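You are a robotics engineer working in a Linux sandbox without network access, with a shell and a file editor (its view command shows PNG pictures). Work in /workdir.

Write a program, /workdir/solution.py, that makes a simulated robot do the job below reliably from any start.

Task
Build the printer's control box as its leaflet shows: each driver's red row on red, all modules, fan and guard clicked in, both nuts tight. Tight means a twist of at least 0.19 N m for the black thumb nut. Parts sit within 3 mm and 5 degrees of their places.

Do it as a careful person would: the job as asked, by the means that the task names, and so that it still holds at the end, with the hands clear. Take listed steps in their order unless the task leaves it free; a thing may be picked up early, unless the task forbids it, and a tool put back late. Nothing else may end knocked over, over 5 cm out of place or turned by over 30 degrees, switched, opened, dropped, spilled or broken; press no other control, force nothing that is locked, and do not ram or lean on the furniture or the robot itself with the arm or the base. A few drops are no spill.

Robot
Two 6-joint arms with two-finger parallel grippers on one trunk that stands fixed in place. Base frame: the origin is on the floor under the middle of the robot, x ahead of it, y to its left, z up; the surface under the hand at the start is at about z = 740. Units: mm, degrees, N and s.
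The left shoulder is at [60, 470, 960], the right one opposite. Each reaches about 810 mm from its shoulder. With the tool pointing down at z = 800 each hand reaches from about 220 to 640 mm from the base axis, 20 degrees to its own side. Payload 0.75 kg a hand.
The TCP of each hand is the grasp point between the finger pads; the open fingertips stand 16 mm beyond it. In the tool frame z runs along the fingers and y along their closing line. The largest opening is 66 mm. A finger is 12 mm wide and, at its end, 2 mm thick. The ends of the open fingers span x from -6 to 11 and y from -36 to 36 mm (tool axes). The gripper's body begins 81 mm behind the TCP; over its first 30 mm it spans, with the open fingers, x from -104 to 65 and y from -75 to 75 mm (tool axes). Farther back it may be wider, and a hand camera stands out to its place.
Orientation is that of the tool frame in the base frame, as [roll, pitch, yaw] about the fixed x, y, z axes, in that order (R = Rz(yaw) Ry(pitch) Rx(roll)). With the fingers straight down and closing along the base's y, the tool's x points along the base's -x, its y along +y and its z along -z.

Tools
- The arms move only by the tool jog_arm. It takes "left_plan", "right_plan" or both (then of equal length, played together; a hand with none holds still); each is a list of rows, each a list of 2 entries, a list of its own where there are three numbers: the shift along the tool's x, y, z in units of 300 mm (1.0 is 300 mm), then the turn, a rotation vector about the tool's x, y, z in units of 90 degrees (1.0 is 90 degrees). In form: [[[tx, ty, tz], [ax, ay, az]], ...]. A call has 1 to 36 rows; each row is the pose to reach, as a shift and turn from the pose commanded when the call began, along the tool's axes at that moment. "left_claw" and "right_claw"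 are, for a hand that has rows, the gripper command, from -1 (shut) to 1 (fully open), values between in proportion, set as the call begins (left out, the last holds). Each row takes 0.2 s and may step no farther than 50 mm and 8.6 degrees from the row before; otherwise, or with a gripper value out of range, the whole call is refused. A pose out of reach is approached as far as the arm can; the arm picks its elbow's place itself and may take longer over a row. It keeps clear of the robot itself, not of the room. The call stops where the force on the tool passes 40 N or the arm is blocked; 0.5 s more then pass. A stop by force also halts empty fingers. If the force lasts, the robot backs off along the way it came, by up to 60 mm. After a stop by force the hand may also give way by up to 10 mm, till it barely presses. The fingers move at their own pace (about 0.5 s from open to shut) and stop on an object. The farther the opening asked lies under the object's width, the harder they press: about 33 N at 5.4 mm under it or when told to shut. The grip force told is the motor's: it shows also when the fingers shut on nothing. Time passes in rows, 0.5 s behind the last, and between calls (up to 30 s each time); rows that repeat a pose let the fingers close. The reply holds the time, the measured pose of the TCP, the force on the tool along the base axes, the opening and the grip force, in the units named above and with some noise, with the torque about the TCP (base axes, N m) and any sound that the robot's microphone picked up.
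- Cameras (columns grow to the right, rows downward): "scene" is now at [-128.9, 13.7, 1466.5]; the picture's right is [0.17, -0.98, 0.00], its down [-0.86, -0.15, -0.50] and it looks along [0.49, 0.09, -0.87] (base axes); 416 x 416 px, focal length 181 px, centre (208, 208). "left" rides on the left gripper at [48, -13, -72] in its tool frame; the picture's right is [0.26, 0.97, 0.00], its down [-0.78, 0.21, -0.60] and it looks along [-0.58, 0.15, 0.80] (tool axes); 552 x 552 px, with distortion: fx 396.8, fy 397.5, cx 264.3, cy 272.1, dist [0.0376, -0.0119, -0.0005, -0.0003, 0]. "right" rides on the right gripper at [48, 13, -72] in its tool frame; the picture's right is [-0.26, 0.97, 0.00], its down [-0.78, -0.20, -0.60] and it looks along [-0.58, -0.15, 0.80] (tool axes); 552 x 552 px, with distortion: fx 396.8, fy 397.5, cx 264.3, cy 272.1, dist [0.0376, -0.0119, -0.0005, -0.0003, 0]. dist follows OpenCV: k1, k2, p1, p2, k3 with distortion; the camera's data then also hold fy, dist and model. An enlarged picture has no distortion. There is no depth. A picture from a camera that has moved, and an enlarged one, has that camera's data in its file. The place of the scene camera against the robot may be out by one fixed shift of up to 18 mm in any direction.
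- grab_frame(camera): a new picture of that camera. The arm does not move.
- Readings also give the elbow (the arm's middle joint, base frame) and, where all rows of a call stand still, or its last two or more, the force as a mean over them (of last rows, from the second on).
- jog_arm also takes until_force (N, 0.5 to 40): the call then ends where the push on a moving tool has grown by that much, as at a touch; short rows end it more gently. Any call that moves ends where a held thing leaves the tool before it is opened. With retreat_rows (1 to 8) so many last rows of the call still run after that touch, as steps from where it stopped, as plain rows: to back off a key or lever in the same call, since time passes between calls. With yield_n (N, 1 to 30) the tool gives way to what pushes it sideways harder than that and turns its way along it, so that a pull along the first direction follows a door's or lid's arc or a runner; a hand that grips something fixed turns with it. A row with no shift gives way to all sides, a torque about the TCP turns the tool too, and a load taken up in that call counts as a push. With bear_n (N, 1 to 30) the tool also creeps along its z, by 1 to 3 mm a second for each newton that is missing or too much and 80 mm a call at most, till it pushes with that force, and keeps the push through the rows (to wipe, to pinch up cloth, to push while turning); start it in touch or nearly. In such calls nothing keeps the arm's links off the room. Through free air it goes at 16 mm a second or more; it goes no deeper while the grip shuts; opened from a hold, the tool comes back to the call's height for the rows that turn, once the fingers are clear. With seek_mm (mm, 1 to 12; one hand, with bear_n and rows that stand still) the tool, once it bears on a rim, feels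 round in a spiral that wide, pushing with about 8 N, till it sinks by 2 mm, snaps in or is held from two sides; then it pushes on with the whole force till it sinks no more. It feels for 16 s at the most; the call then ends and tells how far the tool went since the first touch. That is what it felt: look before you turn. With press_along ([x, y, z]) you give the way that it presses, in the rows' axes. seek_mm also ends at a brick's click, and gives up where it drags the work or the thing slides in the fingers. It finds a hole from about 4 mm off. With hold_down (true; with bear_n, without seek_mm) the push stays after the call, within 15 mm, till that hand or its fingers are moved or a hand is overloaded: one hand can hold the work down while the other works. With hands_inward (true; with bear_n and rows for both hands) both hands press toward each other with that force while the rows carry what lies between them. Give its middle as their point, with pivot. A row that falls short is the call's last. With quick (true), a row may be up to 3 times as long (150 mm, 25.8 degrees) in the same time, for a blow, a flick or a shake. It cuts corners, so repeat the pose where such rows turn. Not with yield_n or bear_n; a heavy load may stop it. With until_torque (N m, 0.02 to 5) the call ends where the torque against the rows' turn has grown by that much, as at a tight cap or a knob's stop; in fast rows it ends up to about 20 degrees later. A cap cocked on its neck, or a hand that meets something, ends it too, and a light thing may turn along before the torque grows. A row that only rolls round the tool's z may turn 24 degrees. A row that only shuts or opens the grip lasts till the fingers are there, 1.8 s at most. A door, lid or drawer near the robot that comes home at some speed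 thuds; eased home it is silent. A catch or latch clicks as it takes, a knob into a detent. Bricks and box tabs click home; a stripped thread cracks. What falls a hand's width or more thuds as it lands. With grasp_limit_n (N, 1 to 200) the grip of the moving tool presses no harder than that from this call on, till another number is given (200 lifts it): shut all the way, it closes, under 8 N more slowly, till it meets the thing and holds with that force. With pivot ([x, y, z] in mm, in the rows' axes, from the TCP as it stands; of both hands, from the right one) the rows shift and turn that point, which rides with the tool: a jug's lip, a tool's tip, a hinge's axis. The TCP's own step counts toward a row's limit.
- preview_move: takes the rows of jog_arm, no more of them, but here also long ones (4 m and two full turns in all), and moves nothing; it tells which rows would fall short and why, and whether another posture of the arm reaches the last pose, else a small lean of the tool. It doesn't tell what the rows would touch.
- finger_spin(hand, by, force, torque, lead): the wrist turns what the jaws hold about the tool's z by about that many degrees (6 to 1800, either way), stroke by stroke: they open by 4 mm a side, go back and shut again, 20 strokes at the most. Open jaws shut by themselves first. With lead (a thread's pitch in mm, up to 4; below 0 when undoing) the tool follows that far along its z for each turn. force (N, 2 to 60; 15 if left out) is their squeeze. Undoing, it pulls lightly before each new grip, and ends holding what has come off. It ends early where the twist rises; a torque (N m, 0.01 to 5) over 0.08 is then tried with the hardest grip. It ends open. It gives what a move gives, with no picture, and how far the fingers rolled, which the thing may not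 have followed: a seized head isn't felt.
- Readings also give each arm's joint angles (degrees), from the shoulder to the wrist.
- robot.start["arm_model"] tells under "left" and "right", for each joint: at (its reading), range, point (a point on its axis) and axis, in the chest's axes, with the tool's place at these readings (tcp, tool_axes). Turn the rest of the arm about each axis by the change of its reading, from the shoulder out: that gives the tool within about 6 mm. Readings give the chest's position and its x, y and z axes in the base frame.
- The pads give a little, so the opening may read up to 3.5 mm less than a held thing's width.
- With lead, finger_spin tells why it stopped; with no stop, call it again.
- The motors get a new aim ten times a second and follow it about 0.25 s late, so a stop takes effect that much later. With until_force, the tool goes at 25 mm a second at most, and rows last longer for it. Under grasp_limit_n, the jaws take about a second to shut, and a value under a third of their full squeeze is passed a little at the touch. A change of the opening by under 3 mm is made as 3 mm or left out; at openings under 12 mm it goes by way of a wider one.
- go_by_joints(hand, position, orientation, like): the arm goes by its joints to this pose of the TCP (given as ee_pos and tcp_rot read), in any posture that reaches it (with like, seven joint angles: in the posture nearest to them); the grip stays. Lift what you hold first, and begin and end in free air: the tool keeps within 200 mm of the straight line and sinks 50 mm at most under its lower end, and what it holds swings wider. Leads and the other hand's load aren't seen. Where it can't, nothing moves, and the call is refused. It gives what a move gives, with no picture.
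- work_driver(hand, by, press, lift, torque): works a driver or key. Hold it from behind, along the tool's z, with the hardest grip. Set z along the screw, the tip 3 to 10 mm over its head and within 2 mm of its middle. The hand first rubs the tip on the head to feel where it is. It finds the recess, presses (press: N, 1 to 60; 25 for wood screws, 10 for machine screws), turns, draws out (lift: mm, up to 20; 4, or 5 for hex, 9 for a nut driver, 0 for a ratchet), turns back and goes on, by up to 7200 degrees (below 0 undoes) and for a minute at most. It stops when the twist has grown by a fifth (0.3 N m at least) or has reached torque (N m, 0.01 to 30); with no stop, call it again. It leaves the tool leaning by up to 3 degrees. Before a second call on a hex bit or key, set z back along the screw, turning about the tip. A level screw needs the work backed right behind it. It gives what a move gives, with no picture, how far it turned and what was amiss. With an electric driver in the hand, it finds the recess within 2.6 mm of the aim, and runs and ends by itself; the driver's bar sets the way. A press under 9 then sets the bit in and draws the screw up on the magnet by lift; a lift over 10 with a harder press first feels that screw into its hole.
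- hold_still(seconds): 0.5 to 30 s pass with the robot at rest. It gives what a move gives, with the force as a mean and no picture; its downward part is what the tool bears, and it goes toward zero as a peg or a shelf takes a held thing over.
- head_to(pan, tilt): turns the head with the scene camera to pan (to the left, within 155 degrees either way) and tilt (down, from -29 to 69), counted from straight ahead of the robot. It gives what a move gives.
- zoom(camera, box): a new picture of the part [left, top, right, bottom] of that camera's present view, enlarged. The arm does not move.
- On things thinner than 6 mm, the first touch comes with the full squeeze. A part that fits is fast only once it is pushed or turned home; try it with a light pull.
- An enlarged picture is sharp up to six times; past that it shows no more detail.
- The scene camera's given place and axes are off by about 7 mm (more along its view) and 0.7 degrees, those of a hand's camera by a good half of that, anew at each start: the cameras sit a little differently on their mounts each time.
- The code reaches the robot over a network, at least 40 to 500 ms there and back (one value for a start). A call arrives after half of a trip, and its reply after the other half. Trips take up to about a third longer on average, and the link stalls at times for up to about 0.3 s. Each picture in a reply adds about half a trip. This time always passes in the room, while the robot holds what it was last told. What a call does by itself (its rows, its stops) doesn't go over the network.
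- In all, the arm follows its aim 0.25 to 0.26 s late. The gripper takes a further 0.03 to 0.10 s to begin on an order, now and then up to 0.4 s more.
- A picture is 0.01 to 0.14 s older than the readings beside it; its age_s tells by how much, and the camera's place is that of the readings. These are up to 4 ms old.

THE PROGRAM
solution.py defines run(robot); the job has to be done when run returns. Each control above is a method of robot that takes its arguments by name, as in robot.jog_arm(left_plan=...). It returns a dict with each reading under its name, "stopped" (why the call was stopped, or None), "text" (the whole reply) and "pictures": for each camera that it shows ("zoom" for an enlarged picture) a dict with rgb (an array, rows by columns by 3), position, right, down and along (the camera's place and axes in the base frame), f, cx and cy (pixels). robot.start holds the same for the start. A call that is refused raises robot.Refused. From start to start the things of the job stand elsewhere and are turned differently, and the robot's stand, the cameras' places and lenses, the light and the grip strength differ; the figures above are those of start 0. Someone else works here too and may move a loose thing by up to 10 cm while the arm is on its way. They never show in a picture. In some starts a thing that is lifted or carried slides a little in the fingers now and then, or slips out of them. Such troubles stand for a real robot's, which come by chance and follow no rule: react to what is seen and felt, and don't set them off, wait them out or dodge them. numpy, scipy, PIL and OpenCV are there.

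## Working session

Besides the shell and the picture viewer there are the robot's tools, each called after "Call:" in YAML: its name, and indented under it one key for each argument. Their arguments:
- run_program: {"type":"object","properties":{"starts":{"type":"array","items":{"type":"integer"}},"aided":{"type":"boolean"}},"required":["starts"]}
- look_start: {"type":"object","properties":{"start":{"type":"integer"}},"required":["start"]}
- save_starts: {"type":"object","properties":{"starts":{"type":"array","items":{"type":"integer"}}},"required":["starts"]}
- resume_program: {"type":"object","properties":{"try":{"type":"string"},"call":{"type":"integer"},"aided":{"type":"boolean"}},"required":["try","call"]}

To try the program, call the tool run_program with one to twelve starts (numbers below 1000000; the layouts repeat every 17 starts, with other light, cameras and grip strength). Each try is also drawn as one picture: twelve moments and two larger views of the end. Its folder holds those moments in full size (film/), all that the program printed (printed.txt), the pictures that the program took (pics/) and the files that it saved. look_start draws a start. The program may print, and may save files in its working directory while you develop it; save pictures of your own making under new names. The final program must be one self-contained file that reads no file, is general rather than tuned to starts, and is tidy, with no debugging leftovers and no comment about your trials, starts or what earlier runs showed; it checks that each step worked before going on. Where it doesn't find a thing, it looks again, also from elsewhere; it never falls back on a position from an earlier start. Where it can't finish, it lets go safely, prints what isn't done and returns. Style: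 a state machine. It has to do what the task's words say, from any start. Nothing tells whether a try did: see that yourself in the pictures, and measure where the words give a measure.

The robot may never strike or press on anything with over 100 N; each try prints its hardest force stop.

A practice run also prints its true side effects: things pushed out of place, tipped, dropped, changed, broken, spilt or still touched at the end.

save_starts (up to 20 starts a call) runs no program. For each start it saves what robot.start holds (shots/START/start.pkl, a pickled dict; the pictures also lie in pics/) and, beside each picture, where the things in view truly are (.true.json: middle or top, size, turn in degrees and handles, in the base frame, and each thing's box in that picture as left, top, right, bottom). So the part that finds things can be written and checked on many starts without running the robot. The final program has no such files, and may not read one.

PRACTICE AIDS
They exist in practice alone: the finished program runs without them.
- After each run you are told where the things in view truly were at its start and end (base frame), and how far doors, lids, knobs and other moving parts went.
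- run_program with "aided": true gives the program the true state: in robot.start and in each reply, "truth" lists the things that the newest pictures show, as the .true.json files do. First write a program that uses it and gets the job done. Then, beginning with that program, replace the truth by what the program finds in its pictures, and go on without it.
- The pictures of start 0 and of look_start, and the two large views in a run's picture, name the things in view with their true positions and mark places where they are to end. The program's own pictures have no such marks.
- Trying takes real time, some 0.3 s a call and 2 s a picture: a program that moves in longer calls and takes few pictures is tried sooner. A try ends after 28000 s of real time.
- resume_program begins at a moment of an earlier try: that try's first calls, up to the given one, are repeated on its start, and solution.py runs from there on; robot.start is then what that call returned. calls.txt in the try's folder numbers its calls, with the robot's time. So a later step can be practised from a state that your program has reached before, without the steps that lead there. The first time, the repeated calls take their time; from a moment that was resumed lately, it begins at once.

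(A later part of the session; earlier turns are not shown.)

```bash
cd /workdir; cat src/f_arm.py src/h_things.py
```

```text
# ---------------------------------------------------------------- the arms

JOINTS = [0, 1, 3, 4, 5, 6]
STRETCH, REACH, FOREARM, HAND_LENGTH = 606.0, 600.0, 300.0, 200.0
# The elbow's place, out and up from the shoulder, a little before the shoulder meets its stop.
LOWEST_ELBOW = (299.5, 62.0)
TIP = np.array([TIP_X, 0.0, TIP_Z])
# How far the joints' zeros, the arm's foot and the fingers may lie from where they are read.
DOUBTS = np.r_[1.5, 1, 1, 3, 3, 3, 6, 6, 2, 0.3, 0.3, 2, 1, 2, 0.3, 0.3, 0.3]
# The joints' springs, in N m for a degree.
SPRINGS = np.array([2.0, 6.0, 10.0, 0.8, 1.8, 0.5])


class Trouble(Exception):
    """Something went other than planned."""


class Hopeless(Exception):
    """The job cannot be finished."""


def tool_axes(yaw, tilt=0.0):
    """The tool pointing down, leaning by tilt toward the compass direction yaw."""
    return rot((0, 0, yaw)) @ rot((0, -tilt, 0)) @ np.diag([-1.0, 1.0, -1.0])


class Linkage:
    """The joints of one arm, as their readings place the tool."""

    def __init__(self, model, chest):
        self.points = np.array(model['point'])[JOINTS] + chest
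        self.axes = unit(np.array(model['axis'])[JOINTS])
        self.zero = np.array(model['at'])[JOINTS]
        self.low, self.high = np.array(model['range'])[JOINTS].T
        self.tool = pose(model['tcp'] + chest, Rotation.from_matrix(np.transpose(model['tool_axes'])).as_matrix())

    def chain(self, q):
        """The tool's pose, and a point on each joint's axis with the axis."""
        T, points, axes = np.eye(4), [], []
        for point, axis, R in zip(self.points, self.axes, rot(self.axes * (q - self.zero)[:, None])):
            points.append(T[:3, :3] @ point + T[:3, 3])
            axes.append(T[:3, :3] @ axis)
            T = T @ pose(point - R @ point, R)
        return T @ self.tool, np.array(points), np.array(axes)

    def place(self, q):
        return self.chain(q)[0]

    def rates(self, q):
        """The tool's pose, and its step for a degree of each joint."""
        T, points, axes = self.chain(q)
        return T, np.vstack([np.cross(axes, T[:3, 3] - points).T * np.pi / 180, axes.T])

    def solve(self, target, q):
        for _ in range(30):
            T, J = self.rates(q)
            miss = between(T, target)
            if norm(miss) < 0.005:
                break
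            step = np.linalg.solve(J.T @ J + 1e-3 * np.eye(6), J.T @ miss)
            q = q + step * min(1.0, 25 / np.abs(step).max())
        return q


class Arm:
    """One arm with its camera.  Poses are those of the true tool, as far as the calibration knows it."""

    def __init__(self, robot, name):
        self.robot, self.name, self.side = robot, name, 1 if name == 'left' else -1
        self.linkage = Linkage(robot.start['arm_model'][name], np.array(robot.start['chest position']))
        self.shoulder, self.home = self.linkage.points[1], pose((220, 520 * self.side, 1080), tool_axes(0))
        self.errors, self.mount, self.clicked = np.zeros(len(DOUBTS)), MOUNTS[name], False
        self.read(robot.start)
        self.aim = self.linkage.place(self.q)

    def read(self, reply):
        name = self.name
        reading = pose(reply[name + '_ee_pos'], Rotation.from_euler('xyz', reply[name + '_tcp_rot'], degrees=True).as_matrix())
        self.q = self.linkage.solve(reading, np.array(reply[name + '_joint angles'])[JOINTS])
        self.gap, self.force = reply[name + '_finger_gap'], np.array(reply[name + '_force'])
        self.twist, self.reply = -reading[:3, 2] @ reply[name + '_torque'], reply

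    def ends(self, errors):
        """The corrections at the arm's foot and at its fingers."""
        return (nudged(pose(self.shoulder), np.r_[errors[6:11], 0]) @ pose(-self.shoulder), nudged(np.eye(4), errors[11:]))

    def true(self, q, errors):
        foot, fingers = self.ends(errors)
        return foot @ self.linkage.place(q + errors[:6]) @ fingers

    @property
    def tool(self):
        return self.true(self.q, self.errors)

    pose = tool

    def joints(self, target, near):
        foot, fingers = self.ends(self.errors)
        reading = inv(foot) @ target @ inv(fingers)
        wrist = apply(reading, (0, 0, -HAND_LENGTH)) - self.shoulder
        reading[:3, 3] -= unit(wrist) * max(norm(wrist) - REACH - 3, 0)
        return self.linkage.solve(reading, near + self.errors[:6]) - self.errors[:6]

    def spare(self, target):
        """How much farther out the wrist could go, with the tool at the target."""
        x, y, z = apply(target, (0, 0, -HAND_LENGTH)) - self.shoulder
        limit = LOWEST_ELBOW[0] + np.sqrt(max(FOREARM ** 2 - max(LOWEST_ELBOW[1] - z, 0) ** 2, 0))
        return min(limit, np.sqrt(max(REACH ** 2 - z ** 2, 0))) - np.hypot(x, y)

    def bend(self, target):
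        """How far the wrist is bent down from the line of the forearm, with the tool at the target."""
        wrist = apply(target, (0, 0, -HAND_LENGTH)) - self.shoulder
        forearm = np.arcsin(unit(wrist)[2]) - np.arccos(min(norm(wrist) / STRETCH, 1))
        return np.degrees(forearm - np.arctan2(target[2, 2], target[:3, 2] @ unit(wrist * (1, 1, 0))))

    def bearing(self, point):
        return np.degrees(np.arctan2(point[1] - self.shoulder[1], point[0] - self.shoulder[0]))

    def swivel(self, target):
        """How far the target is turned to the left from the arm's own plane."""
        return wrap(yaw_of(target @ pose(turn=tool_axes(0))) - self.bearing(target[:3, 3]))

    def posture(self, target):
        """The joints for the target, with the wrist bent downward and nothing wound up."""
        return self.joints(target, np.array([-self.side * self.bearing(target[:3, 3]), 30, 60, 0, 70, self.side * self.swivel(target)]))

    @property
    def wound(self):
        """How far the last joint is turned clockwise, as seen from behind."""
        return -self.side * self.q[5]

    def slack(self, q):
        """Gravity and friction keep each joint off its aim: the middle and half the width of that band."""
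        T, points, axes = self.linkage.chain(q)
        elbow, hand = (np.array([points[2], apply(T, (0, 0, -160))]) - self.shoulder) @ np.cross(axes[1], UP)
        load = 0.0076 * elbow + 0.012 * hand
        low = np.array([-0.2, -0.35 - 0.3 * load, -0.75, -0.15, -0.25, -0.2])
        high = np.array([0.2, 0.3 - 0.075 * load, 0.15, 0.15, 0.25, 0.2])
        return (high + low) / 2, (high - low) / 2

    def lean(self):
        """Where each joint's aim lies in its band, from -1 to 1."""
        middle, half = self.slack(self.q)
        return np.clip((self.linkage.solve(self.aim, self.q) - self.q - middle) / half, -1, 1)

    def anchor(self, lean):
        """Take the aim to lie at these places in the bands."""
        middle, half = self.slack(self.q)
        self.aim = self.linkage.place(self.q + middle + lean * half)

    def go_home(self):
        """Go out of the way by the joints, which also unwinds the wrist."""
        like = np.insert(self.posture(self.home), 2, 0).tolist()
        self.read(self.robot.go_by_joints(hand=self.name, position=self.home[:3, 3].tolist(), orientation=[180, 0, 180], like=like))
        self.anchor(0.0)

    def send(self, rows, aim, **options):
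        """Play rows that end at this aim."""
        self.read(self.robot.jog_arm(**{self.name + '_plan': rows}, **options))
        for sound in re.findall(r'\b(snap|click|pop)\b', self.reply['text']):
            self.clicked = sound != 'pop'
        stopped = self.reply['stopped']
        self.aim = self.linkage.place(self.q) if stopped else aim
        if stopped and 'torque grew' not in stopped:
            raise Trouble(f'the {self.name} arm was {stopped}')

    def jog(self, aims, claw=None):
        """Send the aims as rows."""
        path, last = [], self.aim
        for aim in aims:
            step = between(last, aim)
            count = int(max(norm(step[:3]) / 49, norm(step[3:]) / 8.4)) + 1
            path += [nudged(last, step * (k + 1) / count) for k in range(count)]
            last = aim
        options = {} if claw is None else {self.name + '_claw': float(np.clip(claw / 33 - 1, -1, 1))}
        for first in range(0, len(path), 36):
            steps = [inv(self.aim) @ aim for aim in path[first:first + 36]]
            self.send([[(step[:3, 3] / 300).tolist(), (rotvec(step) / 90).tolist()] for step in steps], self.aim @ steps[-1], **options)

    def claw(self, gap):
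        self.jog([self.aim] * 2, gap)

    def move(self, *targets, pace=40.0, claw=None, free=True):
        """Go through the targets along straight lines, at about pace mm a row; free means that nothing is touched."""
        start, q, lean, aims = self.tool, self.q, self.lean(), []
        for target in targets:
            step, before = between(start, target), q
            swing = self.posture(target) - before if norm(step[3:]) > 20 else np.zeros(6)
            count = int(1.3 * max(norm(step[:3]), 6 * norm(step[3:]), 6 * np.abs(swing).max()) / pace) + 2
            for time in np.arange(1, count + 1) / count:
                share = time * time * (3 - 2 * time)
                T = nudged(start, step * share)
                if swing.any():
                    T[:3, :3] = self.true(before + swing * share, self.errors)[:3, :3]
                last, q = q, self.joints(T, q)
                lean = np.clip(lean + (q - last) / 0.15, -1, 1)
                middle, half = self.slack(q)
                aims.append(self.linkage.place(q + middle + lean * half))
            aims.append(aims[-1])
            start = target
        self.jog(aims, claw)
        if free:
            self.anchor(np.where((self.q - before) * lean > 0.7, lean, self.lean()))

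    def slide(self, step, pace=6.0):
        """Shift the aim without a turn: joints that keep their direction then follow it exactly."""
        count = int(norm(step) / pace) + 1
        self.jog([shift(*step * min(k / count, 1)) @ self.aim for k in range(1, count + 2)])

    def slant(self, target, height, drop=0.0):
        """A pose over the target, from which no joint has to turn back on the way to it and drop mm farther down."""
        wrist = apply(target, (0, 0, -HAND_LENGTH)) - self.shoulder
        out, span = unit(wrist * (1, 1, 0)), norm(wrist)
        rise, bend = wrist[2] / span, np.sqrt(max(STRETCH ** 2 - span ** 2, 0)) / span
        outside = np.clip(0.5 * bend - rise, 0, 0.36) if drop > 9 and rise > 0.09 else -0.3 - max(rise, 0.06)
        return shift(*height * UP + min(height, 36) * (0.32 * self.side * np.cross(UP, out) + outside * out)) @ target

    def miss(self, target, point):
        return apply(target, point) - apply(self.tool, point)

    def hover(self, target, drop=0.0):
        self.move(self.slant(target, 38, drop), self.slant(target, 22, drop), pace=20)

    def close_in(self, target, point, drop=0.0):
        """Come down the slant till a point of the tool is where the target has it.  Gives the miss sideways."""
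        short = shift(*(self.slant(target, 1, drop) - target)[:2, 3]) @ target
        for height in (11, 5, 1.8, 0):
            self.slide(self.miss(self.slant(short, height, drop), point))
        return norm(self.miss(short, point)[:2])

    def wiggle(self, force, point, width, twist, rows=20, ramp=3):
        """Have the joints' springs push a point of the tool straight down, while waist and wrist stir it by width mm."""
        T, J = self.linkage.rates(self.q)
        middle, half = self.slack(self.q)
        sink = J[2] + np.radians(np.cross(J[3:].T, T[:3, :3] @ point)[:, 2])
        push = between(self.aim, self.linkage.place(self.q + middle + half * (0, 1, 0, 0, 0, 0) - force * np.degrees(sink) / 1000 / SPRINGS))
        swing = half + np.r_[width / np.linalg.norm(J[:3, :5], axis=0).clip(1), twist]
        outward = unit((T[:2, 3] - self.shoulder[:2]) @ J[:2, 3:5])
        steps = []
        for k in range(1, rows + 1):
            stir = np.r_[np.sin(0.9 * k), 0, 0, outward * np.cos(0.9 * k), np.sin(1.3 * k)] * np.clip(min((k - 2) / 8, (rows - k) / 3), 0, 1)
            steps.append(push * min(k / ramp, 1) + J @ (swing * stir))
        self.jog([nudged(self.aim, step) for step in steps])

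    def roll(self, angle, pace, lead=0.0, **options):
        """Turn the last joint, clockwise as seen from behind, and advance by lead.  Tells whether it got all the way."""
        count = int(abs(angle) / pace) + 1
        shares = np.minimum(np.arange(1, count + 3) / count, 1).tolist()
        self.send([[[0, 0, lead / 300 * share], [0, 0, angle / 90 * share]] for share in shares], self.aim @ flat(0, 0, lead, angle), **options)
        return not self.reply['stopped']

    def rest(self, claw=None, lean=0.0):
        """Take the strain out of the joints, so that the hand stays put.  With lean up to 1 it tends downward."""
        middle, half = self.slack(self.q)
        step = between(self.aim, self.linkage.place(self.q + middle + half * (0, lean, 0, 0, 0, 0)))
        self.jog([nudged(self.aim, step * share) for share in (0.5, 1)], claw)

    def shot(self):
        return self.robot.zoom(camera=self.name, box=[0, 0, 552, 552])['pictures']['zoom']

    def picture(self):
        reply = self.robot.zoom(camera=self.name, box=[0, 0, 552, 552])
        if self.name + '_ee_pos' in reply:
            self.read(reply)
        pic = Picture(reply['pictures']['zoom'], self.tool @ self.mount)
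        hide_fingers(pic, self.tool, self.gap)
        return pic

    def vantage(self, target, *points):
        """A pose well over the target, drawn back till the camera has the points in view."""
        T = self.slant(target, 70)
        back = unit(T[:3, 0] * (1, 1, 0))
        return shift(*back * max(apply(inv(T), points)[:, 0].max() - 10, 0) / (back @ T[:3, 0])) @ T

    def viewpoint(self, point, heading, tilt, distance):
        """The pose from which the camera has the point just ahead of the fingertips."""
        R = tool_axes(heading, tilt)
        sight = unit(np.array([TIP_X + 16, 0, TIP_Z]) - self.mount[:3, 3])
        return pose(point - R @ (self.mount[:3, 3] + distance * sight), R)


def calibrate(arms, sightings):
    """Fit the arms' errors and the things' places to the sightings: (arm, joints, thing, its pose in the tool frame)."""
    things = list(dict.fromkeys(thing for _, _, thing, _ in sightings))
    count = len(DOUBTS) * len(arms)

    def unpack(x):
        places = {thing: thing.pose @ flat(a, b, 0, yaw) for thing, (a, b, yaw) in zip(things, x[count:].reshape(-1, 3))}
        return dict(zip(arms, x[:count].reshape(len(arms), -1))), places

    def misfit(x):
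        errors, places = unpack(x)
        misses = [between(places[thing], arm.true(q, errors[arm]) @ seen) / (0.5, 0.5, 0.5, 0.25, 0.25, 0.15)
                  for arm, q, thing, seen in sightings]
        return np.r_[np.ravel(misses), x / np.r_[np.tile(DOUBTS, len(arms)), np.tile((8, 8, 2), len(things))]]

    start = np.r_[np.ravel([arm.errors for arm in arms]), np.zeros(3 * len(things))]
    errors, places = unpack(least_squares(misfit, start, loss='soft_l1', xtol=1e-3, max_nfev=10).x)
    for arm in arms:
        arm.errors = errors[arm]
    return places


# ---------------------------------------------------------------- the things on the table

class Thing:
    """A rigid thing.  Its base is the thing or the arm that carries it, or None if it lies on its own."""

    def __init__(self, name, shape, swing=45):
        self.name, self.shape, self.yaws = name, shape, range(-swing, swing + 1, 15)
        self.leave_at(flat(0, 0, TABLE, -90))

    def leave_at(self, T, play=1.0):
        """Take it to lie on its own like this.  Its height and tilt may be out by play times the usual."""
        self.stand, self.play, self.measured = shift(-T[0, 3], -T[1, 3], -TABLE) @ T, play, False
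        return self.put(None, T)

    def put(self, base, local):
        self.base, self.local = base, local
        return self

    @property
    def pose(self):
        return self.local if self.base is None else self.base.pose @ self.local

    @property
    def root(self):
        return self.base.root if isinstance(self.base, Thing) else self

    @property
    def offset(self):
        """The pose on the lowest thing of its stack."""
        return np.eye(4) if self.root is self else self.base.offset @ self.local

    def found_at(self, T):
        """Move the whole stack that this thing belongs to."""
        self.root.local = T @ inv(self.offset)

    def levelled(self):
        """The pose, if the lowest thing of its stack has only slid and turned since it was left."""
        T = self.root.pose @ inv(self.root.stand)
        return flat(T[0, 3], T[1, 3], TABLE, yaw_of(T)) @ self.root.stand @ self.offset


class Place:
    """A seat on a thing, or on its own.  A part first meets it when entry mm higher, and fits it with any of the turns."""

    def __init__(self, home, seat, entry=0.0, turns=(0,)):
        self.home, self.seat, self.entry, self.turns = home, seat, entry, turns

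    @property
    def pose(self):
        return self.seat if self.home is None else self.home.pose @ self.seat


class Part(Thing):
    """A thing to be fitted."""

    def hold_by(self, floor, top, width, headings, centre=(0, 0), tip=TIP):
        """The fingers take it between floor and top, leaning toward one of the headings."""
        self.floor, self.top, self.width, self.headings, self.centre, self.tip = floor, top, width, headings, centre, tip
        self.opening = min(width + 14, 66)
        return self

    def belongs(self, home, seat, entry, turns=(0,)):
        self.place, self.fitted, self.turned = Place(home, shift(*seat), entry, turns), False, 0.0
        return self

    def grip(self, heading, tilt):
        """The tool's pose in the part's frame."""
        R, half = tool_axes(heading, tilt), (self.top - self.floor) / 2
        beyond = (half - 5 * np.sin(np.radians(tilt))) / np.cos(np.radians(tilt))
        if tilt > 45:
            beyond = min(beyond, 3.0)
        return pose((*self.centre, self.floor + half) + R @ (beyond * UP - self.tip), R)

    def drift(self, local):
        """How far the gripped spot would have moved in the fingers, if the held part lay like this."""
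        spot = apply(inv(self.gripped), self.tip)
        return apply(local, spot) - self.tip

    @property
    def leeway(self):
        """How far out of reach it may seem to lie, and still be worth a closer look."""
        return 3.0 if self.root.measured else 25.0


def raised(T, height):
    return shift(z=height) @ T
```

```bash
cd /workdir; cat src/d_vision.py | sed -n 1,268p; cat f4.py
```

```text
# ---------------------------------------------------------------- fitting models to pictures

TONES = np.array([[0.33, 0.33, 0.33], [0.7, -0.7, 0.0], [-0.35, -0.35, 0.7]], 'f4').T


class Picture:
    """A picture without distortion, from a camera at the pose `at`."""

    def __init__(self, data, at):
        self.f, self.centre, self.at = data['f'], np.array([data['cx'], data['cy']]) - 0.5, at
        self.rgb = data['rgb']
        self.size = self.rgb.shape[0]
        self.tones = self.rgb.astype('f4') @ TONES
        self.clear = np.ones(self.rgb.shape[:2], np.uint8)
        self.reliefs = {}

    def within(self, frame):
        """The same picture for poses that are given in this frame."""
        other = copy.copy(self)
        other.at = inv(frame) @ self.at
        return other

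    def project(self, T, points):
        X = apply(inv(self.at) @ T, points)
        return X[:, :2] / np.maximum(X[:, 2:], 1.0) * self.f + self.centre

    def rays(self, pixels):
        return np.c_[(pixels - self.centre) / self.f, np.ones(len(pixels))] @ self.at[:3, :3].T

    def shows(self, pixels, margin=3):
        inside = ((pixels > margin) & (pixels < self.size - 1 - margin)).all(1)
        cell = np.clip(pixels, 0, self.size - 1).astype(int)
        return inside & (self.clear[cell[:, 1], cell[:, 0]] > 0)

    def trace(self, things, pixels):
        """Depth, colour and index of the thing (a shape with its pose) that each pixel should show."""
        rays = self.rays(pixels)
        depth, colour = np.full(len(rays), np.inf), np.tile(np.array(WOOD, float), (len(rays), 1))
        index = np.full(len(rays), -1)
        for k, (shape, T) in enumerate(things):
            d, c = shape.cast(apply(inv(T), self.at[:3, 3]), rays @ T[:3, :3])
            nearer = d < depth
            depth[nearer], colour[nearer], index[nearer] = d[nearer], c[nearer], k
        return depth, colour, index

    def motion(self, T, points):
        """How the points' pixels move with a step of T (see nudged): an N x 2 x 6 array."""
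        arm = points @ T[:3, :3].T
        X = (arm + T[:3, 3] - self.at[:3, 3]) @ self.at[:3, :3]
        lens = np.zeros((len(X), 2, 3))
        lens[:, 0, 0] = lens[:, 1, 1] = 1
        lens[:, :, 2] = -X[:, :2] / X[:, 2:]
        lens = lens @ self.at[:3, :3].T * (self.f / X[:, 2])[:, None, None]
        return np.concatenate([lens, np.cross(arm[:, None], lens) * np.pi / 180], axis=2)

    def outline(self, shape, T):
        """The box (left, top, right, bottom) that holds the shape's image."""
        pixels = self.project(T, shape.corners().reshape(-1, 3))
        return np.r_[pixels.min(0), pixels.max(0)]

    def hide(self, T, points, margin):
        """Leave out the convex patch that the points span, and margin pixels round it."""
        hull = cv2.convexHull(np.clip(self.project(T, points), -20000, 20000).astype(np.int32))
        cv2.fillConvexPoly(self.clear, hull, 0)
        cv2.polylines(self.clear, [hull], True, 0, 2 * int(margin) + 1)
        self.reliefs = {}

    def relief(self, factor, width):
        if (factor, width) not in self.reliefs:
            size = self.size // factor
            crop = slice(0, size * factor)
            tones = cv2.resize(self.tones[crop, crop], (size, size), interpolation=cv2.INTER_AREA)
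            clear = cv2.resize(self.clear[crop, crop] * 255, (size, size), interpolation=cv2.INTER_AREA) > 250
            self.reliefs[factor, width] = relief(tones, clear, width)
        return self.reliefs[factor, width]


def relief(tones, clear, width):
    """Local contrast, levelled so that no bright spot outweighs the rest."""
    weight = clear.astype('f4')[..., None]
    tones = tones * weight

    def mean(sigma):
        return cv2.GaussianBlur(tones, (0, 0), sigma) / (cv2.GaussianBlur(weight, (0, 0), sigma)[..., None] + 1e-3)

    detail = (mean(0.8) - mean(width)) * weight
    return detail / np.sqrt((detail ** 2).sum(2, keepdims=True) + 12.0 ** 2)


def sketch(pic, things, factor, width, beyond=0):
    """The relief that the first thing should give in the shrunk picture, with its corner and 3-D points."""
    shape, T = things[0]
    size = pic.size // factor
    box = (pic.outline(shape, T) / factor + (-6, -6, 7, 7)).astype(int)
    left, top, right, bottom = np.clip(box, -beyond, size + beyond)
    if right - left < 14 or bottom - top < 14:
        return None
    rows, columns = np.mgrid[top:bottom, left:right]
    pixels = (np.c_[columns.ravel(), rows.ravel()] + 0.5) * factor - 0.5
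    depth, colour, index = pic.trace(things, pixels)
    own = (index == 0).reshape(rows.shape)
    if own.sum() < 30:
        return None
    points = apply(inv(T), pic.at[:3, 3] + pic.rays(pixels) * np.where(index == 0, depth, 0)[:, None])
    near = cv2.dilate(own.astype(np.uint8), np.ones((9, 9), np.uint8))
    tones = colour.astype('f4').reshape(*rows.shape, 3) @ TONES
    return relief(tones, np.ones_like(own), width) * near[..., None], np.array([left, top]), points.reshape(*rows.shape, 3), own


def solve_points(pic, T, points, pixels, prior, noise):
    """The pose near the prior (pose, spreads) that lays the points on the pixels."""
    for scale in (6, 3, 1.5, 1, 1):
        miss = pixels - pic.project(T, points)
        weight = 1 / (1 + (miss ** 2).sum(1) / (scale * noise) ** 2) / noise ** 2
        J = pic.motion(T, points)
        stiffness = np.diag(1 / np.asarray(prior[1], float) ** 2)
        T = nudged(T, np.linalg.solve(np.einsum('nki,n,nkj->ij', J, weight, J) + stiffness,
                                      np.einsum('nki,n,nk->i', J, weight, miss) + stiffness @ between(T, prior[0])))
    return T


def slide_match(pic, things, spread, reach, turns=(0,), sizes=(1,), detail=100):
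    """Slide the first thing's sketch over the picture, by up to reach pixels.  Gives its pose and the likeness."""
    shape, T = things[0]
    box = pic.outline(shape, T)
    factor = int(np.clip(round(max(box[2:] - box[:2]) / detail), 1, 4))
    steps = int(min(reach, pic.size) / factor) + 1
    drawn = sketch(pic, things, factor, 4.0, min(steps, 40))
    if drawn is None:
        return T, 0.0
    pattern, corner, points, own = drawn
    seen = pic.relief(factor, 4.0)
    pad = steps + 41
    seen = cv2.copyMakeBorder(seen, pad, pad, pad, pad, cv2.BORDER_CONSTANT)
    height, width = own.shape
    left, top = corner + pad - steps
    window = seen[top:top + height + 2 * steps, left:left + width + 2 * steps]
    best = (-1.0, None)
    for turn in turns:
        for size in sizes:
            warp = cv2.getRotationMatrix2D((width / 2, height / 2), turn, size)
            warped = cv2.warpAffine(pattern, warp, (width, height))
            _, score, _, where = cv2.minMaxLoc(cv2.matchTemplate(window, warped, cv2.TM_CCORR))
            score /= np.sqrt((warped ** 2).sum() * (pattern ** 2).sum()) + 1e-6
            if score > best[0]:
                warp[:, 2] += corner + where - steps
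                best = (score, warp)
    rows, columns = np.nonzero(own)
    some = np.linspace(0, len(rows) - 1, 40).astype(int)
    pixels = (np.c_[columns[some], rows[some], np.ones(40)] @ best[1].T + 0.5) * factor - 0.5
    chosen = points[rows[some], columns[some]]
    start = nudged(T, np.r_[np.diff(pic.rays(np.array([pic.project(T, chosen).mean(0), pixels.mean(0)])), axis=0)[0]
                            * (inv(pic.at) @ T)[2, 3], 0, 0, 0])
    return solve_points(pic, start, chosen, pixels, (T, spread), 4.0 * factor), best[0]


def patch_match(pic, things, prior, factor, steps=5):
    """Refine the first thing's pose by sliding small patches of its sketch."""
    T = things[0][1]
    drawn = sketch(pic, things, factor, 3.0)
    if drawn is None:
        return T
    pattern, corner, points, own = drawn
    seen = cv2.copyMakeBorder(pic.relief(factor, 3.0), steps, steps, steps, steps, cv2.BORDER_CONSTANT)
    half = 10
    marks, pixels = [], []
    strength = cv2.cornerMinEigenVal(np.abs(pattern).sum(2) + pattern[..., 0] + pattern[..., 1], 9) * own
    for _ in range(60):
        _, peak, _, (column, row) = cv2.minMaxLoc(strength)
        if peak < 1e-3:
            break
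        cv2.circle(strength, (column, row), 8, 0, -1)
        top, left = max(row - half, 0), max(column - half, 0)
        patch = pattern[top:row + half + 1, left:column + half + 1]
        y, x = top + corner[1], left + corner[0]
        window = seen[y:y + patch.shape[0] + 2 * steps, x:x + patch.shape[1] + 2 * steps]
        _, score, _, where = cv2.minMaxLoc(cv2.matchTemplate(window, patch, cv2.TM_CCORR_NORMED))
        if score > 0.45:
            marks.append(points[row, column])
            pixels.append((corner + (column, row) + where - steps + 0.5) * factor - 0.5)
    if len(marks) < 4:
        return T
    return solve_points(pic, T, np.array(marks), np.array(pixels), prior, 0.8 * factor)


def visible_edges(pic, things, spacing):
    """The first thing's visible edge points, their normals in the picture, and the change of tone across them."""
    shape, T = things[0]
    points, ways = shape.edge_points(apply(inv(T), pic.at[:3, 3]), spacing / pic.f)
    pixels = pic.project(T, points)
    keep = np.nonzero(pic.shows(pixels))[0]
    depth = pic.trace(things, pixels[keep])[0]
    keep = keep[depth > apply(inv(pic.at) @ T, points[keep])[:, 2] - 0.15]
    across = unit(pic.project(T, points[keep] + 0.1 * ways[keep]) - pixels[keep])[:, ::-1] * (1, -1)
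    colour = pic.trace(things, np.vstack([pixels[keep] + 1.2 * across, pixels[keep] - 1.2 * across]))[1]
    change = (colour[:len(keep)] - colour[len(keep):]) @ TONES
    marked = np.linalg.norm(change, axis=1) > 12
    return points[keep[marked]], across[marked], unit(change[marked]), keep[marked]


def edge_profiles(pic, pixels, across, change, reach):
    """Along each normal, the peaks of the expected change of tone: their offsets and strengths (0 to 1)."""
    offsets = np.arange(-reach - 1.0, reach + 1.01, 0.5)
    line = pixels[:, None] + offsets[:, None] * across[:, None]
    tones = 0
    for side in (-1.5, 0, 1.5):
        where = (line + side * across[:, None, ::-1] * (1, -1)).astype('f4')
        tones = tones + cv2.remap(pic.tones, where, None, cv2.INTER_CUBIC, borderMode=cv2.BORDER_REPLICATE) / 3
    slope = (tones[:, 3:] - tones[:, :-3]) / 1.5
    rise = np.einsum('nkc,nc->nk', slope, change)
    size = np.linalg.norm(slope, axis=2) + 1e-6
    value = np.maximum(rise, 0) * np.sqrt(np.clip(rise / size, 0, 1))
    before, here, after = value[:, :-2], value[:, 1:-1], value[:, 2:]
    peak = (here > before) & (here >= after)
    where = offsets[1:-4] + 0.75 + 0.25 * (after - before) / np.maximum(2 * here - before - after, 1e-6) * peak
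    return where, peak * here ** 2 / (here ** 2 + 5.0 ** 2)


def nearest_peaks(where, strength, expected, width):
    pick = np.argmax(strength * np.exp(-0.5 * ((where - expected[:, None]) / width) ** 2), axis=1)
    rows = np.arange(len(pick))
    miss = where[rows, pick] - expected
    return miss, strength[rows, pick] / (1 + (miss / width) ** 2) ** 2


def edge_fit(pics, things, prior, reaches=(6, 3)):
    """Fit the first thing's edges.  Gives its pose, the share of edges found and the pose's stiffness."""
    shape, T = things[0]
    base = np.diag(1 / np.asarray(prior[1], float) ** 2)
    stiffness, share = base, 0.0
    for reach in reaches:
        rows = []
        for pic in pics:
            box = np.clip(pic.outline(shape, T), 0, pic.size)
            spacing = np.clip(max(box[2:] - box[:2]) / 50, 3, 8)
            points, across, change, _ = visible_edges(pic, [(shape, T)] + list(things[1:]), spacing)
            if len(points):
                rows.append((np.einsum('nk,nki->ni', across, pic.motion(T, points)),
                             *edge_profiles(pic, pic.project(T, points), across, change, reach)))
        if sum(len(row[0]) for row in rows) < 12:
            return T, 0.0, base
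        J, where, strength = (np.vstack(part) for part in zip(*rows))
        step, trust = np.zeros(6), min(1.0, 150 / len(J))
        for width in np.geomspace(0.6 * reach, 0.8, 6):
            miss, weight = nearest_peaks(where, strength, J @ step, width)
            stiffness = J.T @ (J * weight[:, None]) * trust + base
            step += np.linalg.solve(stiffness, J.T @ (weight * miss) * trust + base @ (between(T, prior[0]) - step))
        miss, weight = nearest_peaks(where, strength, J @ step, 1.5)
        T, share = nudged(T, step), weight.mean()
    return T, share, stiffness


def locate(pic, things, doubt, spread):
    """Fit the first thing, which may lie doubt mm from its given pose.  Gives its pose and the share of edges found."""
    shape, T = things[0]
    prior, others = (T, spread), list(things[1:])
    reach = doubt * pic.f / norm(T[:3, 3] - pic.at[:3, 3])
    if reach > 14:
        turn = min(2 * spread[5], 9)
        T, _ = slide_match(pic, things, spread, reach, (-turn, -turn / 2, 0, turn / 2, turn), (0.94, 1, 1.06))
    if reach > 5:
        box = np.clip(pic.outline(shape, T), 0, pic.size)
        factor = int(np.clip(max(box[2:] - box[:2]) / 130, 1, 3))
        for factor in (factor, max(factor - 1, 1 + (factor > 1))):
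            T = patch_match(pic, [(shape, T)] + others, prior, factor)
    return max((edge_fit([pic], [(variant, T)] + others, prior)[:2] for variant in shape.variants or [shape]), key=lambda fit: fit[1])
from off import *
import collections,multiprocessing as mp
def one(run):
    out=[]; done=set()
    zooms=[int(l.split()[0]) for l in open('runs/%s/calls.txt'%run) if l.strip().endswith('zoom')]
    for c in states(run):
        j=state(run,c)
        if j._next!='offer' or (j.part.name,j.place is j.part.place) in done or j.part.base is not j.arm or '113' in run and c>478: continue
        done.add((j.part.name,j.place is j.part.place))
        p,a=j.part,j.arm; old=p.local.copy(); g=a.gap
        cs=[z for z in zooms if c-2<=z<=c+2]
        p.gripped=p.local=inv(j.grip); p.likeness=.52; sh=[]
        for z in cs:
            pic=pic_at(run,z,a,g); ok=j.look_in_hand(pic,p); sh.append(p.likeness if ok else 0)
        out.append((run[-3:],c,p.name,sh,between(inv(j.grip),p.local),between(old,p.local)))
    return out
if __name__=='__main__':
    R=sum(mp.Pool(4).map(one,[r for r in sorted(os.listdir('runs')) if r.startswith('062')]),[])
    G=collections.defaultdict(list)
    for r in R: G[r[2].split()[-1] if 'driver' not in r[2] else 'driver'].append(r)
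    for k,v in G.items():
        D=np.array([r[4] for r in v]); print(k,len(v),'share',np.sort([min(r[3]) for r in v])[[0,1,len(v)//2]],'mean',D.mean(0),'sd',D.std(0))
    for r in R:
        if min(r[3])<.36 or norm(r[5]/(1.5,1,1.5,3,3,3))>1: print(r[:3],np.array(r[3]),r[4],'vs old',r[5])
```

```bash
cd /workdir; cat hooks.py x9.py; cat src/a_geom.py | sed -n 1,30p; ls runs | tail -20
```

```text
# ======== development hooks (not part of the final program)
import pickle,io,os,sys,time
np.set_printoptions(precision=2,suppress=True,linewidth=200)
SHOTS=[]; CALLS=[0]; TRUTH=[]; JOB=[None]; FOCUS=[]
_LOG=open('log.txt','w',buffering=1)
import builtins
def log(*a): builtins.print(*a,file=_LOG)
class Counting:
    def __init__(s,r): s.__dict__['r']=r
    def __getattr__(s,k):
        v=getattr(s.r,k)
        if k in('start','Refused') or not callable(v): return v
        def f(**a):
            CALLS[0]+=1; r=v(**a)
            extra=[l for l in r['text'].split('\n') if not l.startswith(('time_s','left_','right_','chest','head pan','left joints','right joints','stops so far'))]
            if k!='zoom' and extra: log('   <%d %s>'%(CALLS[0],k),' | '.join(extra)[:700])
            if 'truth' in r: TRUTH[:]=r['truth']
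            return r
        return f
def draw(pic,things,im=None,col=(0,255,255)):
    if im is None: im=pic.rgb.copy(); im[pic.clear==0,2]|=48
    try:
        P=visible_edges(pic,things,4)[0]
        for u in pic.project(things[0][1],P): im[int(round(u[1])),int(round(u[0]))]=col
    except Exception as e: pass
    return im
def keep(im,text=''):
    im=np.ascontiguousarray(im); cv2.putText(im,'%d c%d %s'%(len(SHOTS),CALLS[0],text),(3,14),0,.5,(255,255,0),1)
    cv2.imwrite('v%03d.jpg'%len(SHOTS),im[...,::-1],[1,93]); SHOTS.append(1); return len(SHOTS)-1
_locate=locate
def locate(pic,things,doubt,spread,*a,**k):
    t0=time.time(); T,s=_locate(pic,things,doubt,spread,*a,**k); t0=time.time()-t0
    n=keep(draw(pic,[(things[0][0],T)]+list(things[1:])),'%.2f'%s)
    log('   v%d c%d %s doubt %g share %.2f moved'%(n,CALLS[0],sys._getframe(1).f_code.co_name,doubt,s),between(things[0][1],T),'%.1fs'%t0)
    return T,s
def _wrap(name):
    f=getattr(Arm,name)
    def g(s,*a,**k):
        try: return f(s,*a,**k)
        finally:
            held=[t for t in JOB[0].things if t.base is s] if JOB[0] else []
            x=''
            if name=='move': x='err %s'%between(a[-1],s.tool)
            elif name=='close_in': FOCUS[:]=a; x='miss %s askew %s'%(s.miss(*a[:2]),between(a[0],s.tool)[3:])
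            elif a: x=str(a[0])
            if held and JOB[0].place and norm(JOB[0].proud())<80: x+=' proud %s'%JOB[0].proud()
            if name=='roll': x+=' q %.1f twist %.2f'%(s.q[5],s.twist)
            log(' c%d %s %s %s F%s gap %.1f/%.0f'%(CALLS[0],s.name[0],name,x,np.round(s.force,0),s.gap,s.reply[s.name+'_grip_force']))
    setattr(Arm,name,g)
for _n in ('wiggle','move','slide','roll','close_in','rest','claw'): _wrap(_n)
_GL={}
def _globals():
    if not _GL:
        for k,m in enumerate(MODULES): _GL['m%d'%k]=m
        _GL.update(DRIVER=DRIVER,TERMINAL=TERMINAL,SLEEVE=SLEEVE,NUT=NUT)
        for k,v in list(globals().items()):
            if isinstance(v,type) and v.__module__==__name__: _GL['c'+k]=v
    return _GL
def save_state(job,name):
    class P(pickle.Pickler):
        def persistent_id(s,o):
            if isinstance(o,Counting): return 'robot'
            for k,v in _globals().items():
                if o is v: return k
    with open('state_%d.pkl'%CALLS[0],'wb') as f: P(f).dump((job,CALLS[0]))
    log('== state',name,'at call',CALLS[0])
def load_state(path,robot):
    class U(pickle.Unpickler):
        def persistent_load(s,k): return robot if k=='robot' else _globals()[k]
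    job,CALLS[0]=U(open(path,'rb')).load(); JOB[0]=job; return job

def snapshot(job):
    for a in job.arms: keep(a.picture().rgb.copy(),a.name)
    for a in job.arms: job.park(a)
    keep(job.overview().rgb.copy())
_print=builtins.print
def print(*a): _print('c%d'%CALLS[0],*a); log('TROUBLE',*a)
def drive(job,state,until=None):
    t0=time.time()
    while state:
        n=state.__name__
        if n in('choose','offer','approach','screw','recover','search','refind','regrip','retake'): job._next=n; save_state(job,n)
        name=job.part.name
        log('--',n,name, '%s tilt %.0f %s'%(job.arm.name[0],180-tilt_of(job.grip),'' if job.place is job.part.place else 'stage' if job.place else 'fetch') if n=='approach' else '','@%.0fs'%(time.time()-t0) if n=='choose' else '')
        if until and until(job,n): return
        if n=='give_up':
            try: keep(job.arm.picture().rgb.copy())
            except Exception: pass
            if job.part in job.modules and not job.holding():
                job.arm.claw(66); job.park(job.arm); keep(job.overview().rgb.copy())
                job.part.fitted=True; job.things.remove(job.part); job.part.put(None,shift(0,0,0)); state=job.choose; continue
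        state=job.advance(state)
    _print('done %.0fs'%(time.time()-t0))
_search=search
def search(pic,shape,starts,reach,play=0.1):
    t0=time.time(); T,m=_search(pic,shape,starts,reach,play)
    log('   search merit %.2f'%m, None if T is None else (T[:3,3],round(yaw_of(T)),round(tilt_of(T))),'%.1fs'%(time.time()-t0)); return T,m
def UPGRADE(j):
    "bring a job pickled by an older source up to date"
    if not hasattr(j,'searches'): j.searches=collections.Counter()
    for t in j.things:
        if np.ndim(t.stand)==0:
            t.stand=shift(z=t.stand); t.play=1.0; t.yaws=range(-45,46,15)
    for t in j.nuts: t.shape=NUT; t.yaws=[0]
    for t in j.sleeves: t.shape=SLEEVE; t.yaws=[0]
    for t in j.modules: t.yaws=range(-180,181,15)
    for t in j.modules[-2:]: t.shape=TERMINAL
    j.things[0].shape=stand_shape(); j.fan.floor=12.5
def run(robot):
    job=load_state('/workdir/runs/%s/state_%d.pkl'%RESUME,Counting(robot))
    UPGRADE(job)
    if 'PATCH' in globals(): PATCH(job)
    drive(job,getattr(job,job._next),globals().get('UNTIL'))
"""Builds the printer's control box, step by step as its leaflet shows.

Every part has a small 3-D model.  The head camera finds the parts roughly, the
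hand cameras fit the models' edges to measure them against the fingers, and the
arms close the remaining gap by looking and moving in turn.  Lengths are in mm
and angles in degrees.  A pose is a 4 x 4 matrix.  A part's own x runs to the
right and its y away from the builder, as in the leaflet.
"""
import collections
import copy
import itertools
import re

import cv2
import numpy as np
from scipy.optimize import least_squares
from scipy.spatial.transform import Rotation

TABLE = 740.0
UP = np.array([0.0, 0.0, 1.0])


# ---------------------------------------------------------------- geometry

def pose(position=(0, 0, 0), turn=None):
    T = np.eye(4)
    T[:3, 3] = position
    if turn is not None:
        T[:3, :3] = turn
    return T
059_start34
060_start102
060_start103
060_start104
060_start105
060_start107
060_start108
061_start105
062_start103
062_start104
062_start105
062_start108
062_start109
062_start110
062_start111
062_start112
062_start113
062_start114
062_start115
062_start116
```

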